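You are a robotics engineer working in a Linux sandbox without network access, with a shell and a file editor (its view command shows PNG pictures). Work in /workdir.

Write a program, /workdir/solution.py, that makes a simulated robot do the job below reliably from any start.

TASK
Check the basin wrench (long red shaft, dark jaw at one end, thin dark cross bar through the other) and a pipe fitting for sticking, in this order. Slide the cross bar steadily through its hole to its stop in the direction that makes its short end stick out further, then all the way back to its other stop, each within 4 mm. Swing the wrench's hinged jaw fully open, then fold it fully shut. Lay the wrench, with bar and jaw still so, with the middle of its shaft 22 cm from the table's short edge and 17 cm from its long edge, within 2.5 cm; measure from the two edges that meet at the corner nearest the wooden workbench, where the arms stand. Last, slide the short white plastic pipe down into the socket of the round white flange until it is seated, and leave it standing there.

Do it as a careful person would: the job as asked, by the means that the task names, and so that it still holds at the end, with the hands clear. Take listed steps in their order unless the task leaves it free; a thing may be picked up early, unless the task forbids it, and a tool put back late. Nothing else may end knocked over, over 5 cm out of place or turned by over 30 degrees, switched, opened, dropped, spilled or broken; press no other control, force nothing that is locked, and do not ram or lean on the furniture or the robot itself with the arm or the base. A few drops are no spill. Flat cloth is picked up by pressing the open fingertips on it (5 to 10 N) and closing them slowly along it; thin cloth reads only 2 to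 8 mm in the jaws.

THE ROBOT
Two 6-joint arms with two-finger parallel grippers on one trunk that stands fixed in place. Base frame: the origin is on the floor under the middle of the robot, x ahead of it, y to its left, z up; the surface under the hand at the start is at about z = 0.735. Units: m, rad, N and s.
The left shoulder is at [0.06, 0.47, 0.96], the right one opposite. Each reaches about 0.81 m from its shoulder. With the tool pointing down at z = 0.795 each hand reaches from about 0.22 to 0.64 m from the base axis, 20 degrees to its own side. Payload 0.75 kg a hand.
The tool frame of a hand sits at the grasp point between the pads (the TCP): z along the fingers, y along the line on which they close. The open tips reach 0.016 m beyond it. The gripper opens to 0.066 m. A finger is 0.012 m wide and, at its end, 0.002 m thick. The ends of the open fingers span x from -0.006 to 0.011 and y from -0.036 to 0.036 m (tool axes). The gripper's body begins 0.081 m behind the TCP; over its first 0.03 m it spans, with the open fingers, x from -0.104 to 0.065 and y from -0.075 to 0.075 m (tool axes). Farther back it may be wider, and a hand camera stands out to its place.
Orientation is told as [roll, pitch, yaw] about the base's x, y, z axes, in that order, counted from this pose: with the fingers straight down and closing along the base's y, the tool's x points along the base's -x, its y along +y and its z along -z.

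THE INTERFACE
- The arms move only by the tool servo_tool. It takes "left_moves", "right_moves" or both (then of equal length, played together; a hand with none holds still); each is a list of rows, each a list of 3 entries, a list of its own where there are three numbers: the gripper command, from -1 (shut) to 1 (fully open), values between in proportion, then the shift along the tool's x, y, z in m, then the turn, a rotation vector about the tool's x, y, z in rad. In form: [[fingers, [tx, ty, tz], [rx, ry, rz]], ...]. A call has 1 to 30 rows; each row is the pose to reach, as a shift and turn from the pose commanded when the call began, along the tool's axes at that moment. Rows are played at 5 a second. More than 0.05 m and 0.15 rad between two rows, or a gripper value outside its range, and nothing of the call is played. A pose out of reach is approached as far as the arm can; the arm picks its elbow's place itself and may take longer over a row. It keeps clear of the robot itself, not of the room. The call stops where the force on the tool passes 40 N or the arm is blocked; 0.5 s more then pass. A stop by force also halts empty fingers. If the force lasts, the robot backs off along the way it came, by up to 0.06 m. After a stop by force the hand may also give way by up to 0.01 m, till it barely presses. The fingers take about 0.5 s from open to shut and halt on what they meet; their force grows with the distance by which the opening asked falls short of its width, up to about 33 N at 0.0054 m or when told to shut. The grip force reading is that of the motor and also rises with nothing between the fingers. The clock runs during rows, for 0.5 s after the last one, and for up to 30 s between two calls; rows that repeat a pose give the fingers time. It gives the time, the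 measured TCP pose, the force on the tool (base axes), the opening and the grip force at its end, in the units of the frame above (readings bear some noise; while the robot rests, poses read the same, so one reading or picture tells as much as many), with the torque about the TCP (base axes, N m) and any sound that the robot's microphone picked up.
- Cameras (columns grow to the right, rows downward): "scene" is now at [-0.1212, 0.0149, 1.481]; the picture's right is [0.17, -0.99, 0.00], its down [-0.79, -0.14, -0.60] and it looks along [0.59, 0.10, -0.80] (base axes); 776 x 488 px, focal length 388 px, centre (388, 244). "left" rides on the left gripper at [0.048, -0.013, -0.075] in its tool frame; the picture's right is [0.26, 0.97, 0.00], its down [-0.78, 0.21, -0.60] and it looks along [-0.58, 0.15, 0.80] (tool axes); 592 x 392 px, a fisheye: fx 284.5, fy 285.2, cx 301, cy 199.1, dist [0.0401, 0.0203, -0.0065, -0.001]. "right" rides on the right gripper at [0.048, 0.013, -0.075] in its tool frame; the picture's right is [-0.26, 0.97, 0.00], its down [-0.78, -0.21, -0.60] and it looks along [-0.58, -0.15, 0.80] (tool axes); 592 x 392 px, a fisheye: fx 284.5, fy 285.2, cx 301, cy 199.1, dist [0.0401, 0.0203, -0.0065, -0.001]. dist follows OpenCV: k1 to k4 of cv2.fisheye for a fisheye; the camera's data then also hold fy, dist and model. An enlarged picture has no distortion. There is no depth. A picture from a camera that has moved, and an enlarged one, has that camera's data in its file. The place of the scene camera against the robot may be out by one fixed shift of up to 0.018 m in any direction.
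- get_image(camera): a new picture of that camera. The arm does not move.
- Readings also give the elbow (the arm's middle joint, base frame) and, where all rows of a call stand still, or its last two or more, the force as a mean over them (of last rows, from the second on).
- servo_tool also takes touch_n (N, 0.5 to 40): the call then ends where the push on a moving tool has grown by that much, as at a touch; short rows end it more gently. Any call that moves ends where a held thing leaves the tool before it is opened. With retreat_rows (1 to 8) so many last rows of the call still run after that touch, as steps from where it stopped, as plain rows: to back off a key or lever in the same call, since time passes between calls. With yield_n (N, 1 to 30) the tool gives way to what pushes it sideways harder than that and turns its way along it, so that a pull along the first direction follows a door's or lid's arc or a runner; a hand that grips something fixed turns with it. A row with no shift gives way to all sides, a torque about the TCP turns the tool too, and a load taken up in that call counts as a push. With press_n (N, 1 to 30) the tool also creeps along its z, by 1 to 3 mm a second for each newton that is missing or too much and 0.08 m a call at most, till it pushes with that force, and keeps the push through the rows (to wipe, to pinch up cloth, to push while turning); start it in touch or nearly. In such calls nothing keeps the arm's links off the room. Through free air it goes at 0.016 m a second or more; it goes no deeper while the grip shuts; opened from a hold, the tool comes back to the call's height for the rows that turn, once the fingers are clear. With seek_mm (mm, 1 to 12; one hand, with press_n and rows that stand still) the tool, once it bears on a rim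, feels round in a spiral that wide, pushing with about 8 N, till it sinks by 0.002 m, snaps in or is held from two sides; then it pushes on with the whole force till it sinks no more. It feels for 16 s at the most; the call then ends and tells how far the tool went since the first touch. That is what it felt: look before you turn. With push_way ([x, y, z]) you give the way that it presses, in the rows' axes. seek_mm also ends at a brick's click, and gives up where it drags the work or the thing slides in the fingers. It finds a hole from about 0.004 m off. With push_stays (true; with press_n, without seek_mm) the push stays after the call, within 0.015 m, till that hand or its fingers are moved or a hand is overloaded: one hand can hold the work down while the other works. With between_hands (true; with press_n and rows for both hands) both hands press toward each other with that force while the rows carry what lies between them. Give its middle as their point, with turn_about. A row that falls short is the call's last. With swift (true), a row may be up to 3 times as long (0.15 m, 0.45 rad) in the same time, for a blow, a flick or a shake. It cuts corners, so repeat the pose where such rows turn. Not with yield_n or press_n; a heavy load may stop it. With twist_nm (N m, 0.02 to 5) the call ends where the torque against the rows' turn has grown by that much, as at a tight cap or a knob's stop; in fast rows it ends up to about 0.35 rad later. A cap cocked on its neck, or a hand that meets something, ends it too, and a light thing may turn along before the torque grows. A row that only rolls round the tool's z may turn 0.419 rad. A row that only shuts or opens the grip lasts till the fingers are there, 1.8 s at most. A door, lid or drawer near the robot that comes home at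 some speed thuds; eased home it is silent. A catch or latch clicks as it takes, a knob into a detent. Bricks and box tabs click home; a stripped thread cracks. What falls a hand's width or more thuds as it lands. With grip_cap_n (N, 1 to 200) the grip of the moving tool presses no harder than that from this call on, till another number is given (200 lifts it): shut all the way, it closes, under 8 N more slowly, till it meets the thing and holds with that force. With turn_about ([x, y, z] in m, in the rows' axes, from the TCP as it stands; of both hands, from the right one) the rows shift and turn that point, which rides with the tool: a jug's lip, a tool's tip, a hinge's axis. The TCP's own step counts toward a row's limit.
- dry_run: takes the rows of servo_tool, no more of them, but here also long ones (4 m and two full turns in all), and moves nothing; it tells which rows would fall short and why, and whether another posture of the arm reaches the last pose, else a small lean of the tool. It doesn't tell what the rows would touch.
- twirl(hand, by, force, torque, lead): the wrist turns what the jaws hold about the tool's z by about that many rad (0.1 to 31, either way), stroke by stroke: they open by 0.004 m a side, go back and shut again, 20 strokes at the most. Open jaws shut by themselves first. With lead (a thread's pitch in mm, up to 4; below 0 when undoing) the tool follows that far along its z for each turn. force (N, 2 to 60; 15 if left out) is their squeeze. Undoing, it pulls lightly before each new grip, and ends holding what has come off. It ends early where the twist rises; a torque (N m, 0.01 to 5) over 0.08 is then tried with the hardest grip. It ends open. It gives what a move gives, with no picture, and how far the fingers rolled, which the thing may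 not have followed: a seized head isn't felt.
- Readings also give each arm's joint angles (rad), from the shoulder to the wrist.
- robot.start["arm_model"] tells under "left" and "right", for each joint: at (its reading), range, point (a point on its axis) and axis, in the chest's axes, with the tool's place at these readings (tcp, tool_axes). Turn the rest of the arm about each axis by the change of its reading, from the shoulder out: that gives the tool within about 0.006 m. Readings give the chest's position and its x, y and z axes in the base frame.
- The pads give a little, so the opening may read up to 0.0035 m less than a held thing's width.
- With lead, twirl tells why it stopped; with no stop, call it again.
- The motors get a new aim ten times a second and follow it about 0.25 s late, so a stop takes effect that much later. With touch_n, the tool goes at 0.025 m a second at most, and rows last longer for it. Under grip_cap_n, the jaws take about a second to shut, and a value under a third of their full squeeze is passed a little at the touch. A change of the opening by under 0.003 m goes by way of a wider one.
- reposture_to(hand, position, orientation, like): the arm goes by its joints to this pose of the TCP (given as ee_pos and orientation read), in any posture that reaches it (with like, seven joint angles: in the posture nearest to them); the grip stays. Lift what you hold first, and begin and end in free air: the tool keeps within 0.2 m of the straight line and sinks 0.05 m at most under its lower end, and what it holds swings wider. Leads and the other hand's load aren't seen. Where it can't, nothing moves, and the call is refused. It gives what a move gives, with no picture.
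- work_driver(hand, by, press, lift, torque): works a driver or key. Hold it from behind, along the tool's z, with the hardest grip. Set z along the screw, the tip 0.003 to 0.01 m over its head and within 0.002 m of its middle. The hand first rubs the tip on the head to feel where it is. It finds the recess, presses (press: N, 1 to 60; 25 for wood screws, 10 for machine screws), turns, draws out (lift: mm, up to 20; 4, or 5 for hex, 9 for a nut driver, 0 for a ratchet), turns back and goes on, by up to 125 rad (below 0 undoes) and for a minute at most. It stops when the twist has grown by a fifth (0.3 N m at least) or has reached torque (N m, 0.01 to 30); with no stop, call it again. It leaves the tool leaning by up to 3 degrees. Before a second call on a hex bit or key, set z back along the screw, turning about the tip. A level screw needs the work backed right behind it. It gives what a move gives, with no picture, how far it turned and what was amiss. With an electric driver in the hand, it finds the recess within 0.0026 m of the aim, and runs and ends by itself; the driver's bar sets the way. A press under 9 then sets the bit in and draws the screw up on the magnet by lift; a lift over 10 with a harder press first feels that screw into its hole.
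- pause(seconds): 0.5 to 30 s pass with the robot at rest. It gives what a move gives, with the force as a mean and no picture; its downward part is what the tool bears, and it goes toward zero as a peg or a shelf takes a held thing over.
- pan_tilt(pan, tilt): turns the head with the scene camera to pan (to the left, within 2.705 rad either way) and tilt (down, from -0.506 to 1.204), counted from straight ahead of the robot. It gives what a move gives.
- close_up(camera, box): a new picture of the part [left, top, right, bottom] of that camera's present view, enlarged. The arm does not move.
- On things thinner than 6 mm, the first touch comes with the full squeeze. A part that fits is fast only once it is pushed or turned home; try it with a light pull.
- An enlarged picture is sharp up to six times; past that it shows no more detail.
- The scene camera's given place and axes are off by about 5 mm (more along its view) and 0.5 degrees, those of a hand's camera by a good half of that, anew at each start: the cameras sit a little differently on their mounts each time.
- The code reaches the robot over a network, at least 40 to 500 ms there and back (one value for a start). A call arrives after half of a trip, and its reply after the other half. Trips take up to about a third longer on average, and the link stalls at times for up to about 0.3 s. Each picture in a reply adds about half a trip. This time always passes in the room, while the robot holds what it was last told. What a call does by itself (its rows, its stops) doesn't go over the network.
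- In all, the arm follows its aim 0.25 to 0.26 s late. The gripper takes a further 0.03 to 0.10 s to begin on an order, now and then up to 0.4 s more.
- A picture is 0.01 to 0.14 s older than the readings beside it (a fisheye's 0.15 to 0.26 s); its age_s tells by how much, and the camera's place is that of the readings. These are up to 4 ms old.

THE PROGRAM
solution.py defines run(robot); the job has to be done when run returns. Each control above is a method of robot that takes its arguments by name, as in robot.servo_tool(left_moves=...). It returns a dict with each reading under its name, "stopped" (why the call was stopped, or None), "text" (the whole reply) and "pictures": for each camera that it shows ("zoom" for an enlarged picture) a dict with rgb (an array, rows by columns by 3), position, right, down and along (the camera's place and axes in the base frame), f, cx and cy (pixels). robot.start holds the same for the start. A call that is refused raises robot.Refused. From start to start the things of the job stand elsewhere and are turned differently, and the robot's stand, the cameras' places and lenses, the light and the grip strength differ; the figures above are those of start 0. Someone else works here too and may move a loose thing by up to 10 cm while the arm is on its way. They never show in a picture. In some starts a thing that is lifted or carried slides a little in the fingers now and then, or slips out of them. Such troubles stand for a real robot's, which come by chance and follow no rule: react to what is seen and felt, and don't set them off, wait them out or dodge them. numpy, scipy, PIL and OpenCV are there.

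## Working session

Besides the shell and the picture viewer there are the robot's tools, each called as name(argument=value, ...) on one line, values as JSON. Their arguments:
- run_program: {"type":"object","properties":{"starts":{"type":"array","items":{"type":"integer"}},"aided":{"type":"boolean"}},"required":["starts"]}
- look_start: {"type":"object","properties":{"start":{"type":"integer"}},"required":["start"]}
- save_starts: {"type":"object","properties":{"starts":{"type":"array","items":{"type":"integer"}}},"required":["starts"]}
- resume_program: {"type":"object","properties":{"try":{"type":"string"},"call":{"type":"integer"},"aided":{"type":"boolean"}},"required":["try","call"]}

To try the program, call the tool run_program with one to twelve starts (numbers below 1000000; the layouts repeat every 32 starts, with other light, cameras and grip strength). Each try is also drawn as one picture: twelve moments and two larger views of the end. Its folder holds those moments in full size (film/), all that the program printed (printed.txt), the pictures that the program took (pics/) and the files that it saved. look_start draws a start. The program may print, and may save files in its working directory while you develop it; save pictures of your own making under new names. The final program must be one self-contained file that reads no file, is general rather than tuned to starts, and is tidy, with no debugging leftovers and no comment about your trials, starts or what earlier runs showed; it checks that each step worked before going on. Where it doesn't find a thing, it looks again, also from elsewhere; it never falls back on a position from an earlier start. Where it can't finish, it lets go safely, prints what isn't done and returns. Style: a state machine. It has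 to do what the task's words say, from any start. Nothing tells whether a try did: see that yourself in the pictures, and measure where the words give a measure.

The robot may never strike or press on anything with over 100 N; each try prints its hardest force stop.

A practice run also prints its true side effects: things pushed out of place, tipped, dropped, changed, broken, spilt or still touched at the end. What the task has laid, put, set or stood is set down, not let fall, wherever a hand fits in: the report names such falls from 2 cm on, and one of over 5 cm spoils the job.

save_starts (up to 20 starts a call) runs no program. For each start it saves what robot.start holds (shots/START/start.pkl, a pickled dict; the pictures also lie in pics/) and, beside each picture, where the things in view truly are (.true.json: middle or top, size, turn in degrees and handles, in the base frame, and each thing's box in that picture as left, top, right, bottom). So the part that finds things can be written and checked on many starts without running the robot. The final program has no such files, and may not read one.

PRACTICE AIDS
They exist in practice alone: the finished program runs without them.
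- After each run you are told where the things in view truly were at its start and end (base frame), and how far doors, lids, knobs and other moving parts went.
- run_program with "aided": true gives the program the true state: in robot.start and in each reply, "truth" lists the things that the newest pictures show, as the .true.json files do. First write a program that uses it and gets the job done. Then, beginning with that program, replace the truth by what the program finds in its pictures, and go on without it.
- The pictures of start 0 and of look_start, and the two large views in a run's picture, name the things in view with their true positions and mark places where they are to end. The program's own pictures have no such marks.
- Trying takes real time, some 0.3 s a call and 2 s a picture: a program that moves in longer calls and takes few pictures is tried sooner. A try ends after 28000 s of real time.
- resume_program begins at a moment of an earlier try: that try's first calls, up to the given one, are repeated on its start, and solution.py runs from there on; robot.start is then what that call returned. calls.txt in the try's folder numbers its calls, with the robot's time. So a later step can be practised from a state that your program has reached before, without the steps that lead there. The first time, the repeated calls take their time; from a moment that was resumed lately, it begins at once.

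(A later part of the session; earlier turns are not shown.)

```bash
cd /workdir; cat src/c_arm.py
```

```text
# ---------------------------------------------------------------- the arms

JOINTS = [0, 1, 3, 4, 5, 6]
OPEN = 0.066
TIP = 0.016
FINGERTIPS = np.array([[0.004, -OPEN / 2, TIP], [0.004, OPEN / 2, TIP]])
WEDGE = np.array([(0.0086, 0, TIP), (-0.0012, 0, TIP), (0.0086, 0.0014, TIP), (0.0133, 0.002, -0.008),
                  (0.0133, 0.0124, -0.008), (-0.0093, 0.002, -0.008), (-0.0093, 0.0124, -0.008)])
KNUCKLE = np.array([(x, y, -0.04) for x in (-0.019, 0.019) for y in (0.004, 0.03)])
FINGERS = [[((WEDGE + Y * OPEN / 2) * [1, side, 1], DARK, 0.0005) for side in (-1, 1)]]
HAND_BODY = np.array([(x, y, z) for x in (-0.104, -0.02, 0.065) for y in (-0.075, 0, 0.075) for z in (-0.081, -0.125)]
                     + [(x, y, -0.23) for x in (-0.05, 0.05) for y in (-0.05, 0.05)])
STAND_FRONT, STAND_TOP = 0.17, 0.835
SHOULDER_STRENGTH = 17.2
TRUST = np.array([0.6, 0.6, 0.6, 0.3, 0.3, 0.3])


class Chain:
    """The kinematics of one arm."""

    def __init__(self, model, chest):
        self.at = np.array(model['at'])[JOINTS]
        self.range = np.array(model['range'])[JOINTS]
        self.points = apply(chest, np.array(model['point'])[JOINTS])
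        self.axes = unit(np.array(model['axis'])[JOINTS]) @ chest[:3, :3].T
        self.tool = chest @ frame(nearest_rotation(np.array(model['tool_axes']).T), model['tcp'])
        T, J, points = self.forward(np.zeros(6))
        self.home = T, points, J[3:].T

    def forward(self, q):
        """The tool's pose, the Jacobian and the joints' places."""
        T = np.eye(4)
        points, axes = np.empty((2, 6, 3))
        for j, (a, p, d) in enumerate(zip(self.axes, self.points, q - self.at)):
            points[j], axes[j] = T[:3, :3] @ p + T[:3, 3], T[:3, :3] @ a
            R = turn(a * d)
            T = T @ frame(R, p - R @ p)
        T = T @ self.tool
        return T, np.vstack([np.cross(axes, T[:3, 3] - points).T, axes.T]), points

    def pose(self, q):
        return self.forward(q)[0]

    def posture(self, T):
        """The joint angles that reach T with the elbow up and the wrist bent forward, or None."""
        home, points, axes = self.home
        shoulder, out = points[1], np.cross(axes[1], Z)
        upper, fore = points[2] - shoulder, points[4] - points[2]
        wrist = apply(T @ inv(home), points[4]) - shoulder
        a, b, c = norm(upper), norm(fore), norm(wrist)
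        if not abs(a - b) < c < a + b:
            return None
        lean = np.arctan2(norm(wrist[:2]), wrist[2])
        q1 = np.arctan2(np.cross(out, wrist) @ axes[0], out @ wrist)
        q2 = lean - np.arccos((a * a + c * c - b * b) / (2 * a * c)) - np.arctan2(upper @ out, upper[2])
        q3 = lean + np.arccos((b * b + c * c - a * a) / (2 * b * c)) - np.arctan2(fore @ out, fore[2]) - q2
        basis = np.array([axes[3], axes[4], np.cross(axes[3], axes[4])])
        M = basis @ (turn(axes[0] * q1) @ turn(axes[1] * (q2 + q3))).T @ T[:3, :3] @ home[:3, :3].T @ basis.T
        q4, q5 = np.arctan2(M[1, 0], -M[2, 0]), np.arctan2(np.hypot(M[1, 0], M[2, 0]), M[0, 0])
        q6 = np.arctan2(M[0, 1], M[0, 2]) * np.sign(axes[3] @ axes[5])
        return np.array([q1, q2, q3, q4, q5, q6])

    def margin(self, q):
        return np.minimum(q - self.range[:, 0], self.range[:, 1] - q).min()


class Arm:
    """One arm. Poses are true ones: the joints' zero errors are taken out, and their friction is aimed past."""

    def __init__(self, robot, side):
        self.robot, self.side = robot, side
        start = robot.start
        chest = frame(nearest_rotation(np.array(start['chest axes']).T), start['chest position'])
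        self.chain = Chain(start['arm_model'][side], chest)
        self.shoulder = self.chain.points[1]
        self.base, self.zero = np.eye(4), np.zeros(6)
        self.fingers, self.weight, self.strength = 1.0, 0.0, SHOULDER_STRENGTH
        self.read(start)
        self.mount = self.told_mount = inv(self.chain.pose(self.q)) @ View(start['pictures'][side]).told
        self.blind = None
        self.aim = self.q + self.lags(self.q).mean(0)

    def read(self, reply):
        side = self.side
        R = Rotation.from_euler('xyz', reply[side + '_orientation']).as_matrix() @ DOWN
        self.q = self.joints_at(frame(R, reply[side + '_ee_pos']), np.array(reply[side + '_joint angles'])[JOINTS])
        self.width = reply[side + '_grip_width']
        self.stopped = reply.get('stopped')

    def joints_at(self, T, near):
        A, J, _ = self.chain.forward(near)
        weight = np.array([5.0, 5, 5, 1, 1, 1])
        J = J * weight[:, None]
        return near + np.linalg.solve(J.T @ J + 0.003 * np.eye(6), J.T @ (gap(A, T) * weight))

    @property
    def pose(self):
        return self.base @ self.chain.pose(self.q + self.zero)

    def azimuth(self, point):
        return np.arctan2(point[1] - self.shoulder[1], point[0] - self.shoulder[0])

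    def lags(self, q):
        """How far the aim must lie from each joint to move it down, and to move it up its range."""
        T, J, points = self.chain.forward(q)
        reach = 0.5 * (norm((points[4] - points[1])[:2]) + norm((T[:3, 3] - points[1])[:2]))
        return np.array([[-0.003, -0.013 - 0.06 * reach, -0.0115, -0.0015, -0.003, -0.0015],
                         [0.003, 0.002, 0.001, 0.0015, 0.003, 0.0015]]) + np.outer([0.008, 0.003], J[2] * self.weight)

    def play(self, aims, fingers=None):
        """Sends joint aims as rows."""
        fingers = self.fingers if fingers is None else float(fingers)
        for k in range(0, len(aims), 30):
            back = inv(self.chain.pose(self.aim))
            steps = [back @ self.chain.pose(a) for a in aims[k:k + 30]]
            rows = [[fingers, D[:3, 3].tolist(), rotvec(D[:3, :3]).tolist()] for D in steps]
            self.read(self.robot.servo_tool(**{self.side + '_moves': rows}))
            self.fingers, self.aim = fingers, aims[k + len(rows) - 1]
            if self.stopped:
                self.aim = self.q.copy()
                raise Trouble('the %s arm was stopped: %s' % (self.side, self.stopped))

    def run_joints(self, path, free=True):
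        """Runs through true joint angles. In free air, where the arm ends tells where its aim lies."""
        aim, aims = self.aim, []
        held, way = self.q.copy(), np.zeros(6)
        for q in np.array(path) - self.zero:
            low, high = self.lags(q)
            moves = np.abs(q - held) > 0.001
            way = np.where(moves, np.sign(q - held), way)
            held = np.where(moves, q, held)
            target = np.where(moves, q + np.where(way > 0, high, low), aim)
            g = gap(self.chain.pose(aim), self.chain.pose(target))
            n = int(max(1, np.ceil(norm(g[:3]) / 0.045), np.ceil(norm(g[3:]) / 0.135)))
            aims += list(np.linspace(aim, target, n + 1)[1:])
            aim = target
        before = self.q, self.aim  # dev
        self.play(aims + [aim])
        keep('move', [], side=self.side, q0=before[0], aim0=before[1], aims=np.array(aims), path=np.array(path) - self.zero, q=self.q, way=way, free=free, width=self.width)  # dev
        if free:
            low, high = self.lags(self.q)
            self.aim = self.aim + (way != 0) * TRUST * (self.q + np.where(way > 0, high, low) - self.aim)

    def relax(self):
        """Stops pushing on or holding up whatever the hand is at."""
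        self.weight = 0.0
        self.play(list(np.linspace(self.aim, self.q + self.lags(self.q).mean(0), 3)[1:]))

    def room(self, T):
        """How far the hand's body keeps from the robot's stand and the arm's own foot."""
        points = apply(T, HAND_BODY)
        stand = np.maximum(points[:, 0] - STAND_FRONT, points[:, 2] - STAND_TOP)
        return min(stand.min(), norm((points - self.shoulder)[:, :2]).min() - 0.14)

    def strain(self, q):
        """Grows as a posture nears a joint's end, a straight elbow or wrist, or the stand; infinite where it is no good."""
        slack = np.array([(self.chain.margin(q - self.zero) - 0.03) / 0.25, (q[2] - 0.8) / 0.55,
                          (q[4] - 0.2) / 0.35, (self.room(self.chain.pose(q)) - 0.003) / 0.02])
        return np.inf if slack.min() < 0 else (np.maximum(0, 1 - slack) ** 2).sum()

    def joint_path(self, poses, start=None):
        """True joint angles for poses in a row, or None if the arm cannot run through them. A joint may fall a little short at its end."""
        path, back, last = [], inv(self.base), start
        for T in poses:
            q = self.chain.posture(back @ T)
            if q is None:
                return None
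            near = self.zero if last is None else last
            q = near + wrap(q - near)
            if self.chain.margin(q - self.zero) < -0.06 or (last is not None and np.abs(q - last).max() > 2.0):
                return None
            last = np.clip(q - self.zero, *(self.chain.range + [0.01, -0.01]).T) + self.zero
            path.append(last)
        return path

    def cost(self, poses):
        """How awkward it is to run through these poses; infinite if it cannot be done."""
        path = self.joint_path(poses)
        return np.inf if path is None else max(map(self.strain, path))

    def moment(self, q, weight):
        """The torque that the arm and its load put on the shoulder."""
        T, _, points = self.chain.forward(q)
        return norm((np.array([points[2], points[4], T[:3, 3]]) - points[1])[:, :2]) @ [12, 18, 4.5 + weight]

    def can_carry(self, poses, weight):
        """Whether the shoulder is strong enough to rise wherever these poses ask it to."""
        path = self.joint_path(poses)
        return path is not None and all(b[1] >= a[1] or self.moment(a, weight) < self.strength for a, b in zip(path, path[1:]))

    def travel(self, T, height=0.06, load=np.zeros((0, 3))):
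        """Goes to T by turning the joints evenly. On the way the shoulder lifts the hand and its load
        (points in the tool's frame) to a height above the table."""
        def clearance(q):
            pose = self.chain.pose(q)
            return np.array([apply(pose, np.vstack([FINGERTIPS, HAND_BODY, load]))[:, 2].min() - TABLE, self.room(pose)])

        goal = self.joint_path([T])
        if goal is None:
            raise Trouble('a pose is out of the %s arm\'s reach' % self.side)
        start, end = self.q + self.zero, goal[0]
        distance = max(norm(gap(self.pose, T)[:3]) / 0.033, norm(end - start) / 0.13)
        n = int(distance * (1.5 if len(load) else 1)) + 3
        ease = (1 - np.cos(np.linspace(0, np.pi, n + 1)[1:])) / 4 + np.linspace(0, 0.5, n + 1)[1:]
        path = start + np.outer(ease, end - start)
        first, last = clearance(start), clearance(end)
        for i, q in enumerate(path[:-1], 1):
            least = np.min([[height, 0.035], first + 0.025 * i, last + 0.025 * (n - i)], 0)
            while (clearance(q) < least).any() and q[1] > -0.8:
                q[1] -= 0.005
        self.run_joints(path)

    def follow(self, poses, free=True):
        path = self.joint_path(poses, self.q + self.zero)
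        if path is None:
            raise Trouble('a pose is out of the %s arm\'s reach' % self.side)
        self.run_joints(path, free)

    def go(self, T, step=0.015, free=True):
        self.follow(between(self.pose, T, step, step * 4 + 0.02), free)

    def grip(self, opening):
        """Sets the fingers; 0 shuts them hard."""
        self.play([self.aim] * 4, np.clip(2 * opening / OPEN - 1, -1, 1))

    def look(self, box=(60, 0, 540, 330)):
        view = View(self.robot.close_up(camera=self.side, box=list(box))['pictures']['zoom'])
        view.joints = self.joints_at(view.told @ inv(self.told_mount), self.q)
        self.place(view)
        view.blind = self.blind if self.fingers > 0.9 else self.finger_mask(view)
        return view

    def place(self, view):
        view.pose = self.base @ self.chain.pose(view.joints + self.zero) @ self.mount

    def finger_mask(self, view):
        mask = np.zeros(view.rgb.shape[:2], np.uint8)
        for side in (-1, 1):
            corners = apply(view.pose @ inv(self.mount), (np.vstack([WEDGE, KNUCKLE]) + Y * self.width / 2) * [1, side, 1])
            cv2.fillConvexPoly(mask, cv2.convexHull(view.project(corners).astype(np.int32)), 1)
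        dark = view.rgb.mean(2) < 0.35 * view.white.mean()
        return cv2.dilate(cv2.dilate(mask, np.ones((13, 13))) * dark, np.ones((7, 7))) > 0

    def viewpoint(self, target, distance, yaw=0.0, pitch=0.0, roll=0.0):
        """A good pose to look at a target from, near the one asked for, or None. The yaw counts from straight out."""
        options = []
        for lean, short in itertools.product((0, -0.15, 0.15, -0.3, -0.45), (0, 0.05, 0.1)):
            out = turn(Z * self.azimuth(target))
            R = out @ turn(Y * lean) @ turn(Z * yaw) @ turn(Y * pitch) @ turn(X * roll) @ DOWN
            sight = self.mount[:3, 3] + self.mount[:3, :3] @ unit([0, -0.35, 1]) * distance
            T = frame(R, target - out @ X * short - R @ sight)
            if apply(T, np.vstack([FINGERTIPS, HAND_BODY]))[:, 2].min() > TABLE + 0.085:
                options.append((self.cost([T]) + 0.5 * abs(lean) + 3 * short, T))
        cost, T = min(options, key=first_of, default=(np.inf, None))
        return T if np.isfinite(cost) else None

    def calibrate(self, views):
        """Finds the joints' zero errors and the camera's seat from points that the views share. Tells whether it could."""
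        grey = np.array([cv2.cvtColor(v.rgb, cv2.COLOR_RGB2GRAY) for v in views])
        dark = cv2.morphologyEx((grey.max(0) < 75).astype(np.uint8), cv2.MORPH_OPEN, np.ones((3, 3)))
        patches = cv2.connectedComponents(cv2.dilate(dark, np.ones((13, 13))))[1]
        self.blind = np.isin(patches, patches[-1]) & (patches > 0)
        sift, equalise = cv2.SIFT_create(1500, contrastThreshold=0.008), cv2.createCLAHE(3, (6, 6))
        found = [sift.detectAndCompute(equalise.apply(g), (~self.blind).astype(np.uint8)) for g in grey]
        pairs = []
        for i, j in itertools.combinations(range(len(views)), 2):
            a, b = shared_points(found[i], found[j], views[i])
            pairs += [(i, j, *u, *v) for u, v in zip(views[i].local_ray(a), views[j].local_ray(b))]
        if len(pairs) < 200:
            return False
        pairs = np.array(pairs)
        first, second = pairs[:, :2].T.astype(int)
        tips = self.seen_fingertips(views)
        spread = np.array([0.001, 0.003, 0.01, 0.1, 0.1, 0.2, 0.004, 0.004, 0.004, 0.005, 0.005, 0.005])

        def misses(x):
            mount = nudged(self.told_mount, x[6:])
            T = np.array([self.chain.pose(v.joints + x[:6]) @ mount for v in views])
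            a = np.einsum('nij,nj->ni', T[first, :3, :3], pairs[:, 2:5])
            b = np.einsum('nij,nj->ni', T[second, :3, :3], pairs[:, 5:8])
            stride = T[second, :3, 3] - T[first, :3, 3]
            na, nb = np.cross(stride, a), np.cross(stride, b)
            pixels = (na * b).sum(1) / np.hypot(norm(na), norm(nb)) * views[0].f
            pixels = np.sign(pixels) * softness * np.sqrt(np.log1p((pixels / softness) ** 2))
            seat = [] if tips is None else (apply(mount, tips) - FINGERTIPS).ravel() / 0.0003
            return np.r_[pixels, seat, 2 * x / spread]

        x = np.zeros(12)
        for softness in (20, 4, 1):
            fit = least_squares(misses, x, x_scale=spread)
            x = fit.x
        log('calibrated', self.side, len(views), len(pairs), tips is not None, np.degrees(x[:6]).round(2), (x[6:9] * 1000).round(1), np.degrees(x[9:]).round(2), np.median(np.abs(fit.fun)).round(2))  # dev
        if tips is None or np.median(np.abs(fit.fun)) > 0.5:
            return False
        self.base, self.zero, self.mount = np.eye(4), x[:6], nudged(self.told_mount, x[6:])
        for view in views:
            view.blind = self.blind
            self.place(view)
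        return True

    def seen_fingertips(self, views):
        """The open fingertips in the camera's frame, from each pixel's brightest moment; None if they are unclear."""
        view = copy.copy(views[0])
        view.rgb = np.max([v.rgb for v in views], 0)
        view.pose, view.features = self.told_mount, None
        view.blind = np.min([norm(view.pixels() - uv) for uv in view.project(FINGERTIPS)], 0) > view.f / 6

        def poses(x):
            return [frame(turn(Z * x[3]), x[:3])]

        fit = Fit([view], FINGERS, poses, np.zeros(4), [0.005, 0.005, 0.005, 0.007], (0.012, 0.006, 0.003, 0.001))
        return view.local(apply(poses(fit.x)[0], FINGERTIPS)) if fit.support() > 0.7 else None


def shared_points(first, second, view):
    """The pixels of two pictures that show the same points."""
    none = np.zeros((2, 0, 2))
    if min(len(first[0]), len(second[0])) < 15:
        return none
    good = [a for a, b in cv2.BFMatcher().knnMatch(first[1], second[1], k=2) if a.distance < 0.75 * b.distance]
    if len(good) < 15:
        return none
    a = np.array([first[0][m.queryIdx].pt for m in good])
    b = np.array([second[0][m.trainIdx].pt for m in good])
    K = np.array([[view.f, 0, view.centre[0]], [0, view.f, view.centre[1]], [0, 0, 1]])
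    ok = cv2.findEssentialMat(a, b, K, cv2.RANSAC, 0.999, 0.8)[1]
    if ok is None or ok.sum() < 12:
        return none
    keep = np.flatnonzero(ok)[::max(1, int(ok.sum()) // 80)]
    return a[keep], b[keep]
```

```bash
cd /workdir; cat src/d_things.py
```

```text
# ---------------------------------------------------------------- the things

class Chart:
    """A view as seen from above, to try a thing at all places of a square at once."""

    def __init__(self, view, thing, middle, radius):
        self.view, self.thing, self.middle = view, thing, np.array(middle[:2])
        self.n, self.pad = int(radius / thing.cell), int(thing.size / thing.cell) + 4
        self.layers, self.answers = {}, {}

    def layer(self, level):
        if level not in self.layers:
            rgb, shown = self.view.from_above(self.middle, self.n + self.pad, self.thing.cell, TABLE + 0.008 * level + 0.001)
            features = edge_features(rgb)
            slopes = [cv2.Sobel(features, cv2.CV_32F, dx, 1 - dx) / 8 for dx in (1, 0)]
            self.layers[level] = shown, *slopes, self.thing.paint(cv2.blur(rgb, (3, 3)), self.view.white)
        return self.layers[level]

    def answer(self, level, kind, way):
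        """Where there is an edge of this kind that faces this way; with no kind, where the colour suits."""
        if (level, kind, way) not in self.answers:
            shown, gx, gy, value = self.layer(level)
            if kind is not None:
                gx, gy = gx[..., kind], gy[..., kind]
                slope = gx ** 2 + gy ** 2 + 1e-6
                facing = -(gx * np.cos(way * np.pi / 12) + gy * np.sin(way * np.pi / 12)) / np.sqrt(slope)
                value = (facing if kind == PALE else np.maximum(facing, 0)) ** 10 * slope / (1 + slope)
            self.answers[level, kind, way] = np.dstack([value * shown, shown]).astype(np.float32)
        return self.answers[level, kind, way]

    def tally(self, points, kinds=None, angles=0.0):
        """The mean answer at these points, for each shift of them; it fades where too few of them are in view."""
        size = 2 * self.n + 1
        cells = np.clip(np.round((points[:, :2] - self.middle) / self.thing.cell).astype(int) + self.pad, 0, 2 * self.pad)
        levels = np.round((points[:, 2] - TABLE) / 0.008).astype(int)
        ways = np.round(angles * 12 / np.pi).astype(int) % 24
        total = np.zeros((size, size, 2), np.float32)
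        for r, c, *key in np.broadcast(cells[:, 1], cells[:, 0], levels, kinds, ways):
            total += self.answer(*key)[r:r + size, c:c + size]
        return total[..., 0] / np.maximum(total[..., 1], max(0.55 * total[self.n, self.n, 1], 0.2 * len(points)))


class Thing:
    """A thing that lies flat; x holds its x, y, z and yaw, and whatever else of it can move."""

    cell = 0.002
    reaches = (0.006, 0.003, 0.002, 0.001)
    period = 2 * np.pi
    weight = 0.0

    def __init__(self):
        self.x = np.array(self.rest, float)
        self.placed = False
        self.misses = []

    def poses(self, x):
        return [flat_frame(*x[:4])] * len(self.bodies)

    @property
    def pose(self):
        return flat_frame(*self.x[:4])

    def paint(self, rgb, white):
        """How well colours suit the thing, from 0 to 1."""
        L = np.log(rgb + 6.0) - np.log(white + 6.0)
        return np.clip((L.mean(-1) + 1.5) / 0.5, 0, 1) * np.clip((0.55 - np.ptp(L, axis=-1)) / 0.2, 0, 1)

    def likeness(self, chart, poses):
        """How much each place of a chart looks like the thing, from 0 to 1."""
        view = chart.view
        samples = outline(view, self.bodies, poses)
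        samples = samples[::1 + len(samples) // 130]
        points = placed(samples, poses)
        along = view.hit(view.project(placed(samples, poses, 0.001)), points[:, 2]) - points
        edges = chart.tally(points, samples[:, 7].astype(int), np.arctan2(along[:, 0], -along[:, 1]))
        return edges * chart.tally(apply(poses[0], self.core)) ** 2

    def search(self, view, middle, radius, swing=np.pi, count=4, allowed=None):
        """Rough places within a square where a picture looks like the thing, the best first, each with its likeness."""
        chart = Chart(view, self, middle, radius)
        step = 1.6 * self.cell / self.size
        n = int(min(swing, self.period / 2) / step + 0.5)
        yaws = self.x[3] + np.arange(-n, n + 1) * step
        s = np.arange(-chart.n, chart.n + 1) * self.cell
        places = np.dstack(np.meshgrid(middle[0] + s, middle[1] + s))
        best, turns = np.zeros((2, len(s), len(s)))
        for yaw in yaws:
            score = self.likeness(chart, self.poses(np.r_[middle[:2], self.x[2], yaw, self.x[4:]]))
            turns[score > best] = yaw
            best = np.maximum(best, score)
        if allowed is not None:
            best *= allowed(places, turns)
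        found = []
        for _ in range(count):
            r, c = np.unravel_index(best.argmax(), best.shape)
            found.append((best[r, c], np.r_[places[r, c], self.x[2], turns[r, c], self.x[4:]]))
            cv2.circle(best, (int(c), int(r)), 2 if radius < 0.05 else 6, 0, -1)
        return found

    def fit(self, views, guess):
        return Fit(views, self.bodies, self.poses, guess, self.spread, self.reaches)

    def sightings(self, views, *square, **options):
        """Fits to the views from the places that a search of the first one gives, the best first, each with its score."""
        found = [(likeness, self.fit(views, x)) for likeness, x in self.search(views[0], *square, **options) if likeness > 0.02]
        return sorted(((likeness * fit.support(), fit) for likeness, fit in found), key=first_of, reverse=True)

    def adopt(self, views, fit):
        self.x = fit.x

    def track(self, views, radius=0.025, swing=0.25):
        """Looks for the thing near its last place. Tells whether it is there."""
        keep('track', views, name=self.name, x=self.x, radius=radius)  # dev
        found = self.sightings(views, self.x, radius, swing) + self.sightings(views, self.x, 0.005, 0.03, count=1)
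        for score, fit in sorted(found, key=first_of, reverse=True)[:1]:
            log('   track', self.name, round(float(score), 2), [round(float(fit.support(b)), 2) for b in range(len(self.bodies))], ((fit.x - self.x) * 1000).round(1))  # dev
            if score > self.least_score and fit.support() > self.least_support:
                self.adopt(views, fit)
                return True
        return False

    def in_depth(self, views, radius):
        """Its place, with the height, as views from several sides have it; None if they don't show it."""
        fits = []
        for height in (0, -0.005, 0.005):
            trial = copy.copy(self)
            trial.x = np.r_[self.x[:2], self.x[2] + height, self.x[3:]]
            fits += [Fit(views, self.bodies, self.poses, fit.x, np.r_[self.spread[:2], 0.005, self.spread[3:]], self.reaches)
                     for _, fit in trial.sightings(views, trial.x, radius, 0.12, count=2)[:1]]
        best = max(fits, key=Fit.support, default=None)
        log('   depth', [(round(float(f.support()), 2), round((f.x[2] - self.x[2]) * 1000, 1)) for f in fits])  # dev
        return best.x if best and best.support() > self.least_support else None

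    def refuted(self, x):
        """Whether a hand's camera has twice failed to see it there."""
        return sum(norm(x[:2] - miss[:2]) < 0.02 for miss in self.misses) > 1

    def discs(self, x=None, top=True):
        """The room that it takes, as rows of x, y, the height of its top or bottom, and a radius."""
        poses = self.poses(self.x if x is None else x)
        return np.vstack([np.c_[apply(T, d[:, :3])[:, :2], TABLE + d[:, 2] * top, d[:, 3]] for T, d in zip(poses, self.room)])


def spots(a, b, height, radius, n=1):
    return np.c_[np.linspace(a, b, n), np.full(n, height), np.full(n, radius)]


SLIDE, ANGLE = 4, 5
SHAFT_RADIUS = 0.0088
BAR_TRAVEL = 0.030
BAR_LINE = np.array([[-0.1210, -0.0218], [-0.1231, -0.0064], [-0.1238, 0.0166], [-0.1248, 0.0346],
                     [-0.1277, 0.0546], [-0.1341, 0.0766], [-0.1432, 0.1002]])
CAP_LENGTH = 0.0047
JAW_TRAVEL = np.radians(60)
JAW_PIVOT = np.array([0.1408, 0.0039, 0.001])


def wrench_bodies():
    line = np.c_[BAR_LINE, np.full(len(BAR_LINE), -0.001)]
    shaft = [(rod([-0.14, 0, -0.001], [0.126, 0, 0.001], SHAFT_RADIUS), RED, 0.003),
             (prism([(0.125, -0.0082), (0.1396, -0.0082), (0.1396, 0.0082), (0.125, 0.0082)], -0.01, 0.012), DARK, 0.0015)]
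    bar = [(rod(a, b, 0.0043, 16), DARK, 0.002) for a, b in zip(line, line[1:])]
    bar.append((rod(line[0], line[0] + CAP_LENGTH * unit(line[0] - line[1]), 0.0063, 24), DARK, 0.001))
    back = [(0.0008, 0.0122), (0.0109, 0.0082), (0.0121, -0.0307), (0.0026, -0.0399), (0.0002, -0.029)]
    hook = [(0.0026, -0.0399), (-0.0131, -0.0352), (-0.0142, -0.0196), (0.0002, -0.018)]
    jaw = [(prism(part, -0.0087, 0.0087), DARK, 0.0015) for part in (back, hook)]
    return [shaft, bar, jaw]


class Wrench(Thing):
    """Origin in the shaft's middle, x toward the jaw, y toward the bar's long end; the bar slides and the jaw turns."""

    name = 'basin wrench'
    size = 0.19
    cell = 0.003
    weight = 5.0
    rest = (0, 0, TABLE + 0.009, 0, 0.01, 0)
    spread = (0.01, 0.01, 0, 0.04, 0.01, 0.1)
    bodies = wrench_bodies()
    core = np.linspace([-0.13, 0, 0], [0.12, 0, 0], 26)
    room = [spots((-0.133, 0), (0.135, 0), 0.02, 0.01, 24),
            np.vstack([spots(a, b, 0.014, 0.006, 3)[:2] for a, b in zip(BAR_LINE, BAR_LINE[1:])] + [spots(BAR_LINE[-1], 0, 0.014, 0.006)]),
            spots((0.002, 0.002), (-0.001, -0.026), 0.02, 0.014, 3)]
    least_score, least_support = 0.17, 0.4
    seen = None

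    def refined(self, views, fit):
        """The best fit with the bar and the jaw tried all along their ways. The shadow under the bar's cap passes for the cap,
        so a fit one cap further out wins if it is nearly as good."""
        for body, j, travel in ((1, SLIDE, BAR_TRAVEL), (2, ANGLE, JAW_TRAVEL)):
            if fit.support(body) > 0:
                starts = [np.where(np.arange(6) == j, value, fit.x) for value in np.linspace(0, travel, 5)]
                fit = max([fit] + [self.fit(views, x) for x in starts], key=lambda f: f.support() * (-0.12 < f.x[j] / travel < 1.12))
        further = Fit(views, self.bodies, self.poses, fit.x + CAP_LENGTH * (np.arange(6) == SLIDE), self.spread, (0.0015, 0.001))
        return further if further.support() > fit.support() - 0.045 else fit

    def adopt(self, views, fit):
        """A part that is not seen well stays as it was."""
        fit = self.refined(views, fit)
        self.seen = {SLIDE: fit.support(1) > 0.5 and fit.doubt[SLIDE] < 0.001, ANGLE: fit.support(2) > 0.5 and fit.doubt[ANGLE] < 0.02}
        log('   parts', [round(float(fit.support(b)), 2) for b in range(3)], (fit.doubt * 1000).round(1), 'slide', round(fit.x[4] * 1000, 1), 'jaw', round(np.degrees(fit.x[5]), 1))  # dev
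        self.x = np.where([self.seen.get(j, True) for j in range(6)], fit.x, self.x)

    def poses(self, x):
        T = flat_frame(*x[:4])
        return [T, T @ frame(p=-Y * x[4]), T @ frame(turn(Z * x[5]), JAW_PIVOT)]

    def paint(self, rgb, white):
        L = np.log(rgb + 6.0) - np.log(white + 6.0)
        return np.clip((L[..., 0] - L[..., 1] - 0.15) / 0.25, 0, 1)


PIPE_LENGTH, PIPE_RADIUS, PIPE_BORE = 0.110, 0.01065, 0.0079


class Pipe(Thing):
    """Origin in its middle, x along it."""

    name = 'white pipe'
    size = 0.09
    period = np.pi
    rest = (0, 0, TABLE + PIPE_RADIUS, 0)
    spread = (0.01, 0.01, 0, 0.08)
    bodies = [[(rod(-X * PIPE_LENGTH / 2, X * PIPE_LENGTH / 2, PIPE_RADIUS), PALE, 0.002)]
              + [(ring(way * PIPE_LENGTH / 2, X, radius), PALE, 0.0015, way) for way in (X, -X) for radius in (PIPE_RADIUS, PIPE_BORE)]]
    core = np.array([(x, y, 0) for x in np.linspace(-0.04, 0.04, 7) for y in (-0.007, 0, 0.007)])
    room = [spots((-0.046, 0), (0.046, 0), 2 * PIPE_RADIUS, 0.012, 9)]
    least_score, least_support = 0.1, 0.55
    halo = np.array([(x, y, 0) for x in np.linspace(-0.05, 0.05, 6) for y in (-0.03, -0.02, 0.02, 0.03)])
    beyond = np.array([(x, y, 0) for x in (0.068, 0.075, 0.082) for y in (-0.012, -0.006, 0, 0.006, 0.012)])

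    def likeness(self, chart, poses):
        """Its shading runs along it, and stops at its ends."""
        grain, *ends = (chart.tally(apply(poses[0], points), PALE, yaw_of(poses[0]) + np.pi / 2)
                        for points in (self.core, self.beyond, -self.beyond))
        return super().likeness(chart, poses) * chart.tally(apply(poses[0], self.halo)) * grain * (1 - 0.8 * ends[0]) * (1 - 0.8 * ends[1])


PLATE_RADIUS, PLATE_TOP = 0.045, 0.006
BOSS_RADIUS, BOSS_TOP, BORE_RADIUS = 0.0164, 0.032, 0.0116


class Flange(Thing):
    """Origin under its middle."""

    name = 'flange'
    size = 0.05
    period = 0.0
    rest = (0, 0, TABLE, 0)
    spread = (0.01, 0.01, 0, 0)
    bodies = [[(ring(Z * PLATE_TOP, Z, PLATE_RADIUS, 48), PALE, 0.003, Z)],
              [(rod(Z * PLATE_TOP, Z * BOSS_TOP, BOSS_RADIUS), PALE, 0.002),
               (ring(Z * BOSS_TOP, Z, BOSS_RADIUS), PALE, 0.002, Z),
               (ring(Z * BOSS_TOP, Z, BORE_RADIUS), PALE, 0.001, Z)]]
    core = ring(Z * PLATE_TOP, Z, 0.036, 16)
    room = [spots((0, 0), 0, PLATE_TOP, PLATE_RADIUS), spots((0, 0), 0, BOSS_TOP, BOSS_RADIUS)]
    least_score, least_support = 0.2, 0.55


STANDING = Flange.bodies + [[(rod(Z * BOSS_TOP, Z * (PLATE_TOP + PIPE_LENGTH), PIPE_RADIUS), PALE, 0.004)]
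                            + [(ring(Z * (PLATE_TOP + PIPE_LENGTH), Z, radius), PALE, 0.001, Z) for radius in (PIPE_RADIUS, PIPE_BORE)]]
STANDING_SPREAD = (0.01, 0.01, 0.005, 0.015, 0.015)


def standing_poses(x):
    """The flange at x[:2], and the pipe in it, x[2] above its seat and leaning by x[3:]."""
    T = flat_frame(x[0], x[1], TABLE, 0)
    return [T, T, T @ frame(turn([x[3], x[4], 0]), Z * x[2])]


TABLE_HALF = np.array([0.61, 0.30])
TABLE_CORNERS = np.array([[1, 1], [-1, 1], [-1, -1], [1, -1]])


class Table(Thing):
    """Origin in the middle of its top, x along its long edges."""

    name = 'table'
    size = 0.7
    cell = 0.014
    period = np.pi
    reaches = (0.04, 0.02, 0.01, 0.005)
    rest = (0, 0, TABLE, 0)
    spread = (0.03, 0.03, 0, 0.05)
    bodies = [[(np.vstack([ring([*(c * (TABLE_HALF - 0.055)), z], Z, r) for c in TABLE_CORNERS
                           for z, r in ((0, 0.045), (-0.003, 0.052), (-0.01, 0.055))]), BRIGHT, 0.008)]]
    core = np.array([(x, y, 0) for x in np.linspace(-0.56, 0.56, 9) for y in np.linspace(-0.26, 0.26, 5)])

    def paint(self, rgb, white):
        """Anything but the brownish floor may be the table or lie on it."""
        L = np.log(rgb + 6.0) - np.log(white + 6.0)
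        return 1 - np.clip((L[..., 0] - L[..., 2] - 0.15) / 0.1, 0, 1) * (L.mean(-1) > -1.2)

    def inside(self, points):
        """How far points lie within its edges."""
        local = (np.asarray(points)[..., :2] - self.x[:2]) @ self.pose[:2, :2]
        return (TABLE_HALF - np.abs(local)).min(-1)
```

```bash
cd /workdir; cat src/e_bench.py src/f_plan.py
```

```text
# ---------------------------------------------------------------- the table as the scene camera sees it

GOAL_FROM_EDGES = np.array([0.22, 0.17])
MAP_MIDDLE, MAP_CELLS, MAP_CELL = np.array([0.45, 0.0]), 330, 0.002
LOW_CLUTTER, TALL_CLUTTER = 0.025, 0.06


def signed_distance(mask):
    mask = mask.astype(np.uint8)
    return (cv2.distanceTransform(1 - mask, cv2.DIST_L2, 5) - cv2.distanceTransform(mask, cv2.DIST_L2, 5)) * MAP_CELL


class Bench:
    """The table, the job's things on it, and a map of all else that lies there."""

    def __init__(self, robot):
        self.robot = robot
        self.table, self.wrench, self.pipe, self.flange = Table(), Wrench(), Pipe(), Flange()
        self.things = [self.wrench, self.flange, self.pipe]
        self.whole = self.middles = self.goal = self.clutter = None
        self.lift = 0.0

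    def look(self, middle=None, half=0.0):
        size = self.robot.start['pictures']['scene']['rgb'].shape[1::-1]
        box = [0, 0, *size]
        if middle is not None:
            uv = self.whole.project(np.c_[middle[:2] + TABLE_CORNERS * half, np.full(4, TABLE)])
            box = np.r_[np.clip(uv.min(0), 0, np.subtract(size, 60)), np.clip(uv.max(0), 60, size)].round().astype(int).tolist()
        view = View(self.robot.close_up(camera='scene', box=box)['pictures']['zoom'])
        view.pose = shifted(view.told, Z * self.lift)
        view.blind = view.hit(view.pixels(), STAND_TOP)[..., 0] < STAND_FRONT + 0.005
        return view

    def tiles(self):
        return [self.look(middle, (0.25, 0.3)) for middle in self.middles]

    def find_table(self, pan):
        def before_robot(places, yaws):
            return places[..., 0] - TABLE_HALF[0] * abs(np.cos(yaws)) - TABLE_HALF[1] * abs(np.sin(yaws)) > -0.1

        self.robot.pan_tilt(pan=pan, tilt=0.85)
        self.middles = [turn(Z * pan) @ [0.43, y, 0] for y in (0, -0.3, 0.3)]
        self.whole = self.look()
        found = self.table.sightings([self.whole], np.array([0.6, 0]), 0.8, allowed=before_robot)
        if not found or found[0][1].support() < 0.4:
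            raise Trouble('the table is not found')
        self.table.x = found[0][1].x

    def find_goal(self, tiles):
        """Corrects the camera's height by the wrench's length, then measures off the goal from the corner nearest the robot."""
        wrench, table = self.wrench, self.table
        view = self.look(wrench.x, wrench.size + 0.01)
        pixel, trials = view.project(wrench.x[:3]), []
        for lift in np.arange(-0.03, 0.031, 0.004):
            view.pose = shifted(view.told, Z * lift)
            for _, fit in wrench.sightings([view], view.hit(pixel, wrench.x[2]), 0.015, 0.03, count=2)[:1]:
                fit = wrench.refined([view], fit)
                trials.append((fit.support(), lift, fit.x))
        support, lift, x = max(trials, key=first_of, default=(0, None, None))
        if support < wrench.least_support:
            raise Trouble('the wrench is unclear')
        view.pose = shifted(view.told, Z * lift)
        fit = Fit([view], wrench.bodies, wrench.poses, x, np.r_[0.01, 0.01, 0.005, wrench.spread[3:]], (0.002, 0.001))
        self.lift, wrench.x = lift + x[2] - fit.x[2], np.r_[fit.x[:2], x[2], fit.x[3:]]
        for view in [self.whole] + tiles:
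            view.pose = shifted(view.told, Z * self.lift)
        table.x = table.fit([self.whole] + tiles, table.x).x
        corner = min(TABLE_CORNERS, key=lambda c: norm(apply(table.pose, [*c * TABLE_HALF, 0])[:2]))
        self.goal = apply(table.pose, [*corner * (TABLE_HALF - GOAL_FROM_EDGES), 0])
        log('table', table.x.round(4), round(float(fit.support()), 2), 'lift', round(self.lift, 4), 'goal', self.goal.round(4))  # dev

    def on_table(self, places, yaws):
        return self.table.inside(places) > 0

    def confirm(self, thing):
        """Tells whether a close picture shows the thing at its last known place."""
        return thing.placed and thing.track([self.look(thing.x, thing.size + 0.01)])

    def find(self, thing, views, middles, radius):
        """Searches pictures for a thing, and takes the best place that it was not shown to be away from."""
        found = [(score, fit, view) for view, middle in zip(views, middles)
                 for score, fit in thing.sightings([view], middle, radius, allowed=self.on_table)]
        log('   find', thing.name, [(round(float(s), 2), round(float(f.support()), 2), f.x[:2].round(3).tolist()) for s, f, _ in sorted(found, key=first_of, reverse=True)[:5]])  # dev
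        for score, fit, view in sorted(found, key=first_of, reverse=True):
            if score > 1.5 * thing.least_score and fit.support() > thing.least_support and not thing.refuted(fit.x):
                thing.adopt([view], fit)
                thing.placed = True
                return True
        return False

    def map_clutter(self, views):
        """Maps the distance to whatever else lies on the table, and to the big dark things, which are tall.
        A clear wrapping shows only as a slight dimming round its contents."""
        size = 2 * MAP_CELLS + 1
        busy, dim, dark, own, shade = np.zeros((5, size, size), np.uint8)
        for view in views:
            rgb, shown = view.from_above(MAP_MIDDLE, MAP_CELLS, MAP_CELL, TABLE)
            L = (np.log(rgb + 6.0) - np.log(view.white + 6.0)).astype(np.float32)
            light = L.mean(2)
            sharp = np.abs(light - cv2.GaussianBlur(light, (0, 0), 1.5)) > 0.09
            busy |= shown & (sharp | (np.ptp(L, axis=2) > 0.6) | (light < -1.7))
            dim |= shown & (np.abs(light - cv2.dilate(cv2.blur(light, (5, 5)), np.ones((41, 41))) + 0.32) < 0.17)
            dark |= shown & (light < -1.0)
        for x, y, top, radius in np.vstack([thing.discs() for thing in self.things]):
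            for point in views[0].hit(views[0].project([[x, y, TABLE], [x, y, top]]), TABLE):
                cv2.circle(own, self.cells(point).tolist(), int((radius + 0.009) / MAP_CELL), 1, -1)
                cv2.circle(shade, self.cells(point).tolist(), int((radius + 0.008 + 0.7 * (top - TABLE)) / MAP_CELL), 1, -1)
        s = np.arange(-MAP_CELLS, MAP_CELLS + 1) * MAP_CELL
        busy &= self.table.inside(np.dstack(np.meshgrid(s, s)) + MAP_MIDDLE) > 0.022
        _, patches, stats, _ = cv2.connectedComponentsWithStats(cv2.morphologyEx(busy * (1 - shade), cv2.MORPH_CLOSE, np.ones((5, 5))))
        low = (stats[:, cv2.CC_STAT_AREA] > 25)[patches] & (patches > 0)
        low |= (signed_distance(low) < 0.014) & (busy > own)
        low |= (signed_distance(low) < 0.026) & (cv2.morphologyEx(dim, cv2.MORPH_OPEN, np.ones((4, 4))) > shade)
        tall = cv2.blur((dark * low).astype(np.float32), (31, 31)) > 0.5
        self.clutter = [(signed_distance(low) + 0.003, LOW_CLUTTER), (signed_distance(tall), TALL_CLUTTER)]

    def cells(self, points):
        return np.clip(np.round((points[..., :2] - MAP_MIDDLE) / MAP_CELL).astype(int) + MAP_CELLS, 0, 2 * MAP_CELLS)

    def clutter_gap(self, discs):
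        """How far discs (x, y, the height of their bottom, radius) keep from the clutter."""
        c, r = self.cells(discs).T
        return min(np.maximum(distance[r, c] - discs[:, 3], discs[:, 2] - TABLE - top).min() for distance, top in self.clutter)

    def crowding(self, discs, *but):
        """Grows as discs near the clutter or the job's things."""
        others = np.vstack([np.zeros((0, 4))] + [thing.discs() for thing in self.things if thing not in but])
        return 0.5 * nearness(self.clutter_gap(discs)) + nearness(disc_gap(discs, others))

    def exposure(self, discs):
        """Grows as a thing nears the table's rim or goes out of sight behind the robot's stand."""
        rim = (self.table.inside(discs) - discs[:, 3]).min()
        return nearness((rim - 0.01) / 4) + 0.3 * nearness((discs[:, 0].min() - STAND_FRONT - 0.02) / 4)


def disc_gap(discs, others):
    apart = norm(discs[:, None, :2] - others[:, :2]) - discs[:, None, 3] - others[:, 3]
    return np.maximum(apart, discs[:, None, 2] - others[:, 2]).min(initial=1.0)


def nearness(distance):
    return max(0.0, 1 - distance / 0.006) ** 2


# ---------------------------------------------------------------- choosing grips and places

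HOVER, LOW_LIFT, HIGH_LIFT = 0.055, 0.018, 0.046
TIP_FLOOR = TABLE + 0.0025
ENTRY_TILT = 0.25
HAND_DISCS = np.array([(x, y, -0.081) for x in np.linspace(-0.094, 0.055, 5) for y in np.linspace(-0.065, 0.065, 5)])

Grip = collections.namedtuple('Grip', 'point closing opening width floor leans rolls')
Plan = collections.namedtuple('Plan', 'cost arm thing part grip hold')
NO_PLAN = Plan(np.inf, *[None] * 5)

BAR_GRIPS = [Grip((-0.1206, -0.0225, -0.001), 0.1, 0.030, 0.0089, TIP_FLOOR + 0.001, (0, -0.15, 0.15), (0, -0.12, 0.12))]
JAW_GRIPS = [Grip((-0.001, -0.028, 0), 0, 0.044, 0.026, TIP_FLOOR + 0.001, (0, -0.2, 0.2, -0.4, 0.4), (0, -0.15, 0.15))]
SHAFT_GRIPS = [Grip((x, 0, 0), np.pi / 2, 0.030, 0.016, TIP_FLOOR - 0.0005, (0, -0.25, 0.25, -0.45, 0.45), (0,))
               for x in (0, -0.008, 0.008)]
BOSS_GRIPS = [Grip((0, 0, 0.022), closing, 0.05, 0.031, TABLE + 0.011, (0, -0.3, 0.3, -0.55, 0.55), (0,))
              for closing in np.arange(0, 3.1, np.pi / 6)]
PIPE_GRIPS = [Grip((0, 0, 0), np.pi / 2, 0.042, 0.0195, TIP_FLOOR - 0.0005, (0, -0.25, 0.25, -0.5, 0.5), (0, -0.15, 0.15))]
SEATING_GRIPS = [PIPE_GRIPS[0]._replace(point=(x, 0, 0), leans=(-0.4, -0.55, -0.7)) for x in (-0.018, 0.018)]
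CARRYING_GRIPS = {Wrench: SHAFT_GRIPS, Flange: BOSS_GRIPS, Pipe: PIPE_GRIPS}


def pinch(point, closing, lean, roll, grip):
    """The tool's pose with the point between the fingers and their lowest corner at the grip's floor."""
    R = turn(Z * (closing - np.pi / 2)) @ turn(X * roll) @ turn(Y * lean) @ DOWN
    lowest = min(R[2] @ [x, y * grip.opening / 2, 0] for x in (-0.005, 0.005) for y in (-1, 1))
    depth = (point[2] + lowest - grip.floor) / -R[2, 2]
    return frame(R, point - R @ [0.004, 0, TIP - depth])


def pinches(part, grip):
    """The ways to take a grip of a part that lies at this pose, each with a cost for its slant."""
    point = apply(part, grip.point)
    for flip, lean, roll in itertools.product((0, np.pi), grip.leans, grip.rolls):
        yield 0.6 * abs(lean) + 2.5 * abs(roll), pinch(point, yaw_of(part) + grip.closing + flip, lean, roll, grip)


def hand_discs(T, opening):
    """The room that the open fingers and the hand's body take."""
    fingers = [(0.003, side * (opening / 2 + out), z, radius) for side in (-1, 1)
               for out, z, radius in ((0.001, TIP, 0.005), (0.003, TIP - 0.008, 0.007), (0.006, TIP - 0.02, 0.01))]
    discs = np.vstack([fingers, np.c_[HAND_DISCS, np.full(len(HAND_DISCS), 0.012)]])
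    return np.c_[apply(T, discs[:, :3]), discs[:, 3]]


def raised(T, height):
    return shifted(T, Z * height)


def bar_stroke(x, T, slide):
    return between(T, shifted(T, turn(Z * x[3]) @ Y * (x[4] - slide)), 0.0018)


def jaw_stroke(x, T, angle):
    pivot = apply(flat_frame(*x[:4]), JAW_PIVOT)
    return [swung(T, pivot, Z * a) for a in np.linspace(0, angle - x[5], int(abs(angle - x[5]) / 0.05) + 2)[1:]]


def stand_gap(discs):
    return (discs[:, 0] - discs[:, 3]).min() - STAND_FRONT


def route(thing, target, n):
    """A thing's places on its way to a target. The way bows out where it would pass close by the robot's stand."""
    s = np.linspace(0, 1, n + 1)[1:]
    way = thing.x + np.outer(s, target - thing.x)
    if min(thing.x[0], target[0]) - thing.size < STAND_FRONT + 0.03:
        way[:, 0] += np.clip([0.03 - stand_gap(thing.discs(x)) for x in way], 0, 0.15 * np.minimum(s, 1 - s))
    return way


def carried(thing, target, T, step, angle):
    """The tool's poses that take a thing along its route, from a grip at T."""
    n = int(max(norm((target - thing.x)[:2]) / step, abs(target[3] - thing.x[3]) / angle)) + 1
    return [flat_frame(*x[:4]) @ inv(thing.pose) @ T for x in route(thing, target, n)]


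def upright(place, azimuth):
    """The pose of the pipe with its +x end down at a place."""
    R = turn(Z * azimuth)
    return frame(np.array([-Z, R @ Y, R @ X]).T, place + Z * PIPE_LENGTH / 2)


def heading(T):
    """The level way in which the fingers point."""
    return unit(T[:3, 2] * [1, 1, 0])


def past_socket(T):
    """The tool's pose, from the one T with the pipe seated, at which its camera sees the whole socket in front of the pipe."""
    return shifted(T, heading(T) * 0.022 + Z * 0.045)


def cheapest(options, rough, *finer, most=250):
    """The option with the least sum of costs, and that sum. The finer costs are reckoned only while an option may still win."""
    best, least = None, np.inf
    for cost, option in sorted(((rough(option), option) for option in options), key=first_of)[:most]:
        for more in finer:
            if cost < least - 0.05:
                cost += more(option)
            else:
                break
        else:
            if cost < least:
                best, least = option, cost
    return least, best


class Planner:
    """Weighs arms, grips and places. A cost under 1 is easy; over 2, something is in the way or hard to reach."""

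    def __init__(self, bench, arms):
        self.bench, self.arms = bench, arms
        self.tried, self.blocked = [], []

    def grudge(self, arm, T):
        return sum(other is arm and norm(gap(T, F) * [10, 10, 10, 1, 1, 1]) < 0.2 for other, F in self.tried) * 0.6

    def plan(self, thing, x, body, grips, motion, more=None):
        """The best arm and grip for a motion, which gives the tool's poses that follow the pose of the grip.
        A further cost may be given as a function of the arm and that pose."""
        part = thing.poses(x)[body]

        def reach(option):
            arm, grip, _, T = option
            poses = motion(T)
            return arm.cost([raised(T, HOVER), T] + poses + [raised(poses[-1], HOVER)]) + self.grudge(arm, T)

        def room(option):
            _, grip, _, T = option
            return self.bench.crowding(np.vstack([hand_discs(P, grip.opening) for P in [T] + motion(T)]), thing)

        def rest(option):
            return more(option[0], option[3]) if more else 0.0

        options = [(arm, grip, slant + 0.03 * k, T) for k, grip in enumerate(grips) for slant, T in pinches(part, grip) for arm in self.arms]
        cost, option = cheapest(options, lambda option: option[2], reach, room, rest)
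        if option is None:
            return NO_PLAN
        arm, grip, _, T = option
        return Plan(cost, arm, thing, body, grip, inv(part) @ T)

    def sliding(self, x, slide):
        wrench = self.bench.wrench
        plan = self.plan(wrench, x, 1, BAR_GRIPS, lambda T: bar_stroke(x, T, slide)[-1:])
        swept = wrench.discs(np.r_[x[:4], slide, x[5]], top=False)[len(wrench.room[0]):-len(wrench.room[2])]
        return plan._replace(cost=plan.cost + 0.5 * self.bench.crowding(swept, wrench))

    def swinging(self, x, angle):
        return self.plan(self.bench.wrench, x, 2, JAW_GRIPS, lambda T: jaw_stroke(x, T, angle)[::-6][::-1])

    def lifting(self, x):
        wrench = self.bench.wrench
        return self.plan(wrench, x, 0, SHAFT_GRIPS[:1], lambda T: [T], lambda arm, T: 2.5 * (not arm.can_carry([T, raised(T, LOW_LIFT)], wrench.weight)))

    def passages(self, thing, target):
        """The costs and heights for taking a thing past all that lies on its way to a place, the best first. At no height it is drawn."""
        way = np.vstack([thing.discs(x, top=False) for x in route(thing, target, 11)])
        stand = nearness((stand_gap(way) - 0.004) / 2)
        return sorted((extra + self.bench.crowding(way + [0, 0, lift - 0.008, 0], thing) + self.blocked.count((thing, lift)), lift)
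                      for lift, extra in ((LOW_LIFT, 0.2 * stand), (HIGH_LIFT, 0.6 + stand), (0, 1.0)))

    def passage(self, thing, target, passages, arm, T):
        """The best of these passages that an arm has the strength for, from a grip at T."""
        way = [T] + carried(thing, target, T, 0.05, 0.3)
        return next((cost, lift) for cost, lift in passages if not lift or arm.can_carry([T] + [raised(P, lift) for P in way], thing.weight))

    def carrying(self, thing, target):
        """The plan for carrying a thing; its cost leaves out that of the best passage."""
        passages = self.passages(thing, target)
        return self.plan(thing, thing.x, 0, CARRYING_GRIPS[type(thing)], lambda T: carried(thing, target, T, 0.15, 0.8),
                         lambda arm, T: self.passage(thing, target, passages, arm, T)[0] - passages[0][0])

    def seat(self, arm, hold):
        """The cost and the tool's pose for seating the pipe, with the tool at this pose in the pipe's frame."""
        bench, seat = self.bench, self.bench.flange.x[:3] + Z * PLATE_TOP

        def reach(T):
            tilted = raised(swung(T, seat, np.cross(Z, heading(T)) * ENTRY_TILT), BOSS_TOP)
            return arm.cost([past_socket(T), tilted, T, T @ frame(p=-Z * 0.04)])

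        down = np.eye(4) if hold[0, 2] > 0 else flat_frame(0, 0, 0, np.pi)
        poses = [upright(seat, a) @ down @ hold for a in np.arange(-np.pi, np.pi, 0.17)]
        return cheapest(poses, lambda T: abs(wrap(np.arctan2(T[1, 2], T[0, 2]) - arm.azimuth(T[:3, 3]))) * 0.2,
                        lambda T: 2 * nearness((apply(T, HAND_BODY)[:, 2].min() - TABLE - 0.008) / 4),
                        reach, lambda T: bench.crowding(hand_discs(T, 0.03), bench.pipe), most=16)

    def seating_cost(self):
        """A function that gives the plan for seating the pipe from a place."""
        known = {}

        def seating(x):
            def afterwards(arm, T):
                hold = inv(flat_frame(*x[:4])) @ T
                key = arm.side, round(abs(hold[0, 2]), 2), round(hold[0, 3] * np.sign(hold[0, 2]), 2)
                if key not in known:
                    known[key] = self.seat(arm, hold)[0]
                return known[key]

            return self.plan(self.bench.pipe, x, 0, SEATING_GRIPS, lambda T: [T], afterwards)

        return seating

    def places(self, thing, middle, radius, step, swing):
        s = np.arange(-(radius // step), radius // step + 1) * step
        turns = np.arange(-(swing // 0.2), swing // 0.2 + 1) * 0.2
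        return [np.r_[middle[:2] + (dx, dy), thing.x[2], thing.x[3] + a, thing.x[4:]]
                for dx, dy, a in itertools.product(s, s, turns) if np.hypot(dx, dy) <= radius]

    def effort(self, thing, x):
        return 2 * norm((x - thing.x)[:2]) + 0.2 * abs(x[3] - thing.x[3])

    def free_place(self, thing, options, avoid, *finer, but=(), margin=0.006):
        """The cost and the best of these places to carry a thing to, clear of all else and of the discs to avoid."""
        bench = self.bench

        def rough(x):
            discs = thing.discs(x, top=False) + [0, 0, 0, margin]
            return self.effort(thing, x) + bench.exposure(discs) + bench.crowding(discs, thing, *but) + nearness(disc_gap(discs, avoid))

        return cheapest(options, rough, lambda x: self.passages(thing, x)[0][0], *finer, lambda x: self.carrying(thing, x).cost)

    def berth(self, flange_home):
        """How the wrench is to lie at the goal. Being in the way counts against the pipe's and the flange's present places."""
        bench = self.bench
        wrench, pipe, flange = bench.wrench, bench.pipe, bench.flange

        def rough(x):
            discs = wrench.discs(x, top=False)
            in_way = disc_gap(discs, flange.discs())
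            shift = max(0.0, PLATE_RADIUS + 0.008 - (norm(discs[:, :2] - flange_home[:2]) - discs[:, 3]).min())
            return (self.effort(wrench, x) + (norm(x[:2] - bench.goal[:2]) / 0.012) ** 2 + 0.1 * bench.exposure(discs)
                    + nearness(bench.clutter_gap(discs)) + min(1.0, nearness(disc_gap(discs, pipe.discs()) - 0.006))
                    + min(nearness(in_way - 0.002), 1 + (shift / 0.032) ** 4))

        def reach(x):
            move, passages = flat_frame(*x[:4]) @ inv(wrench.pose), self.passages(wrench, x)
            ways = [(slant, arm, T) for slant, T in pinches(wrench.pose, SHAFT_GRIPS[0]) for arm in self.arms]
            return cheapest(ways, first_of, lambda way: way[1].cost([way[2], move @ way[2]]),
                            lambda way: self.passage(wrench, x, passages, *way[1:])[0])[0]

        return cheapest(self.places(wrench, bench.goal, 0.0121, 0.004, 1.3), rough, reach)
```

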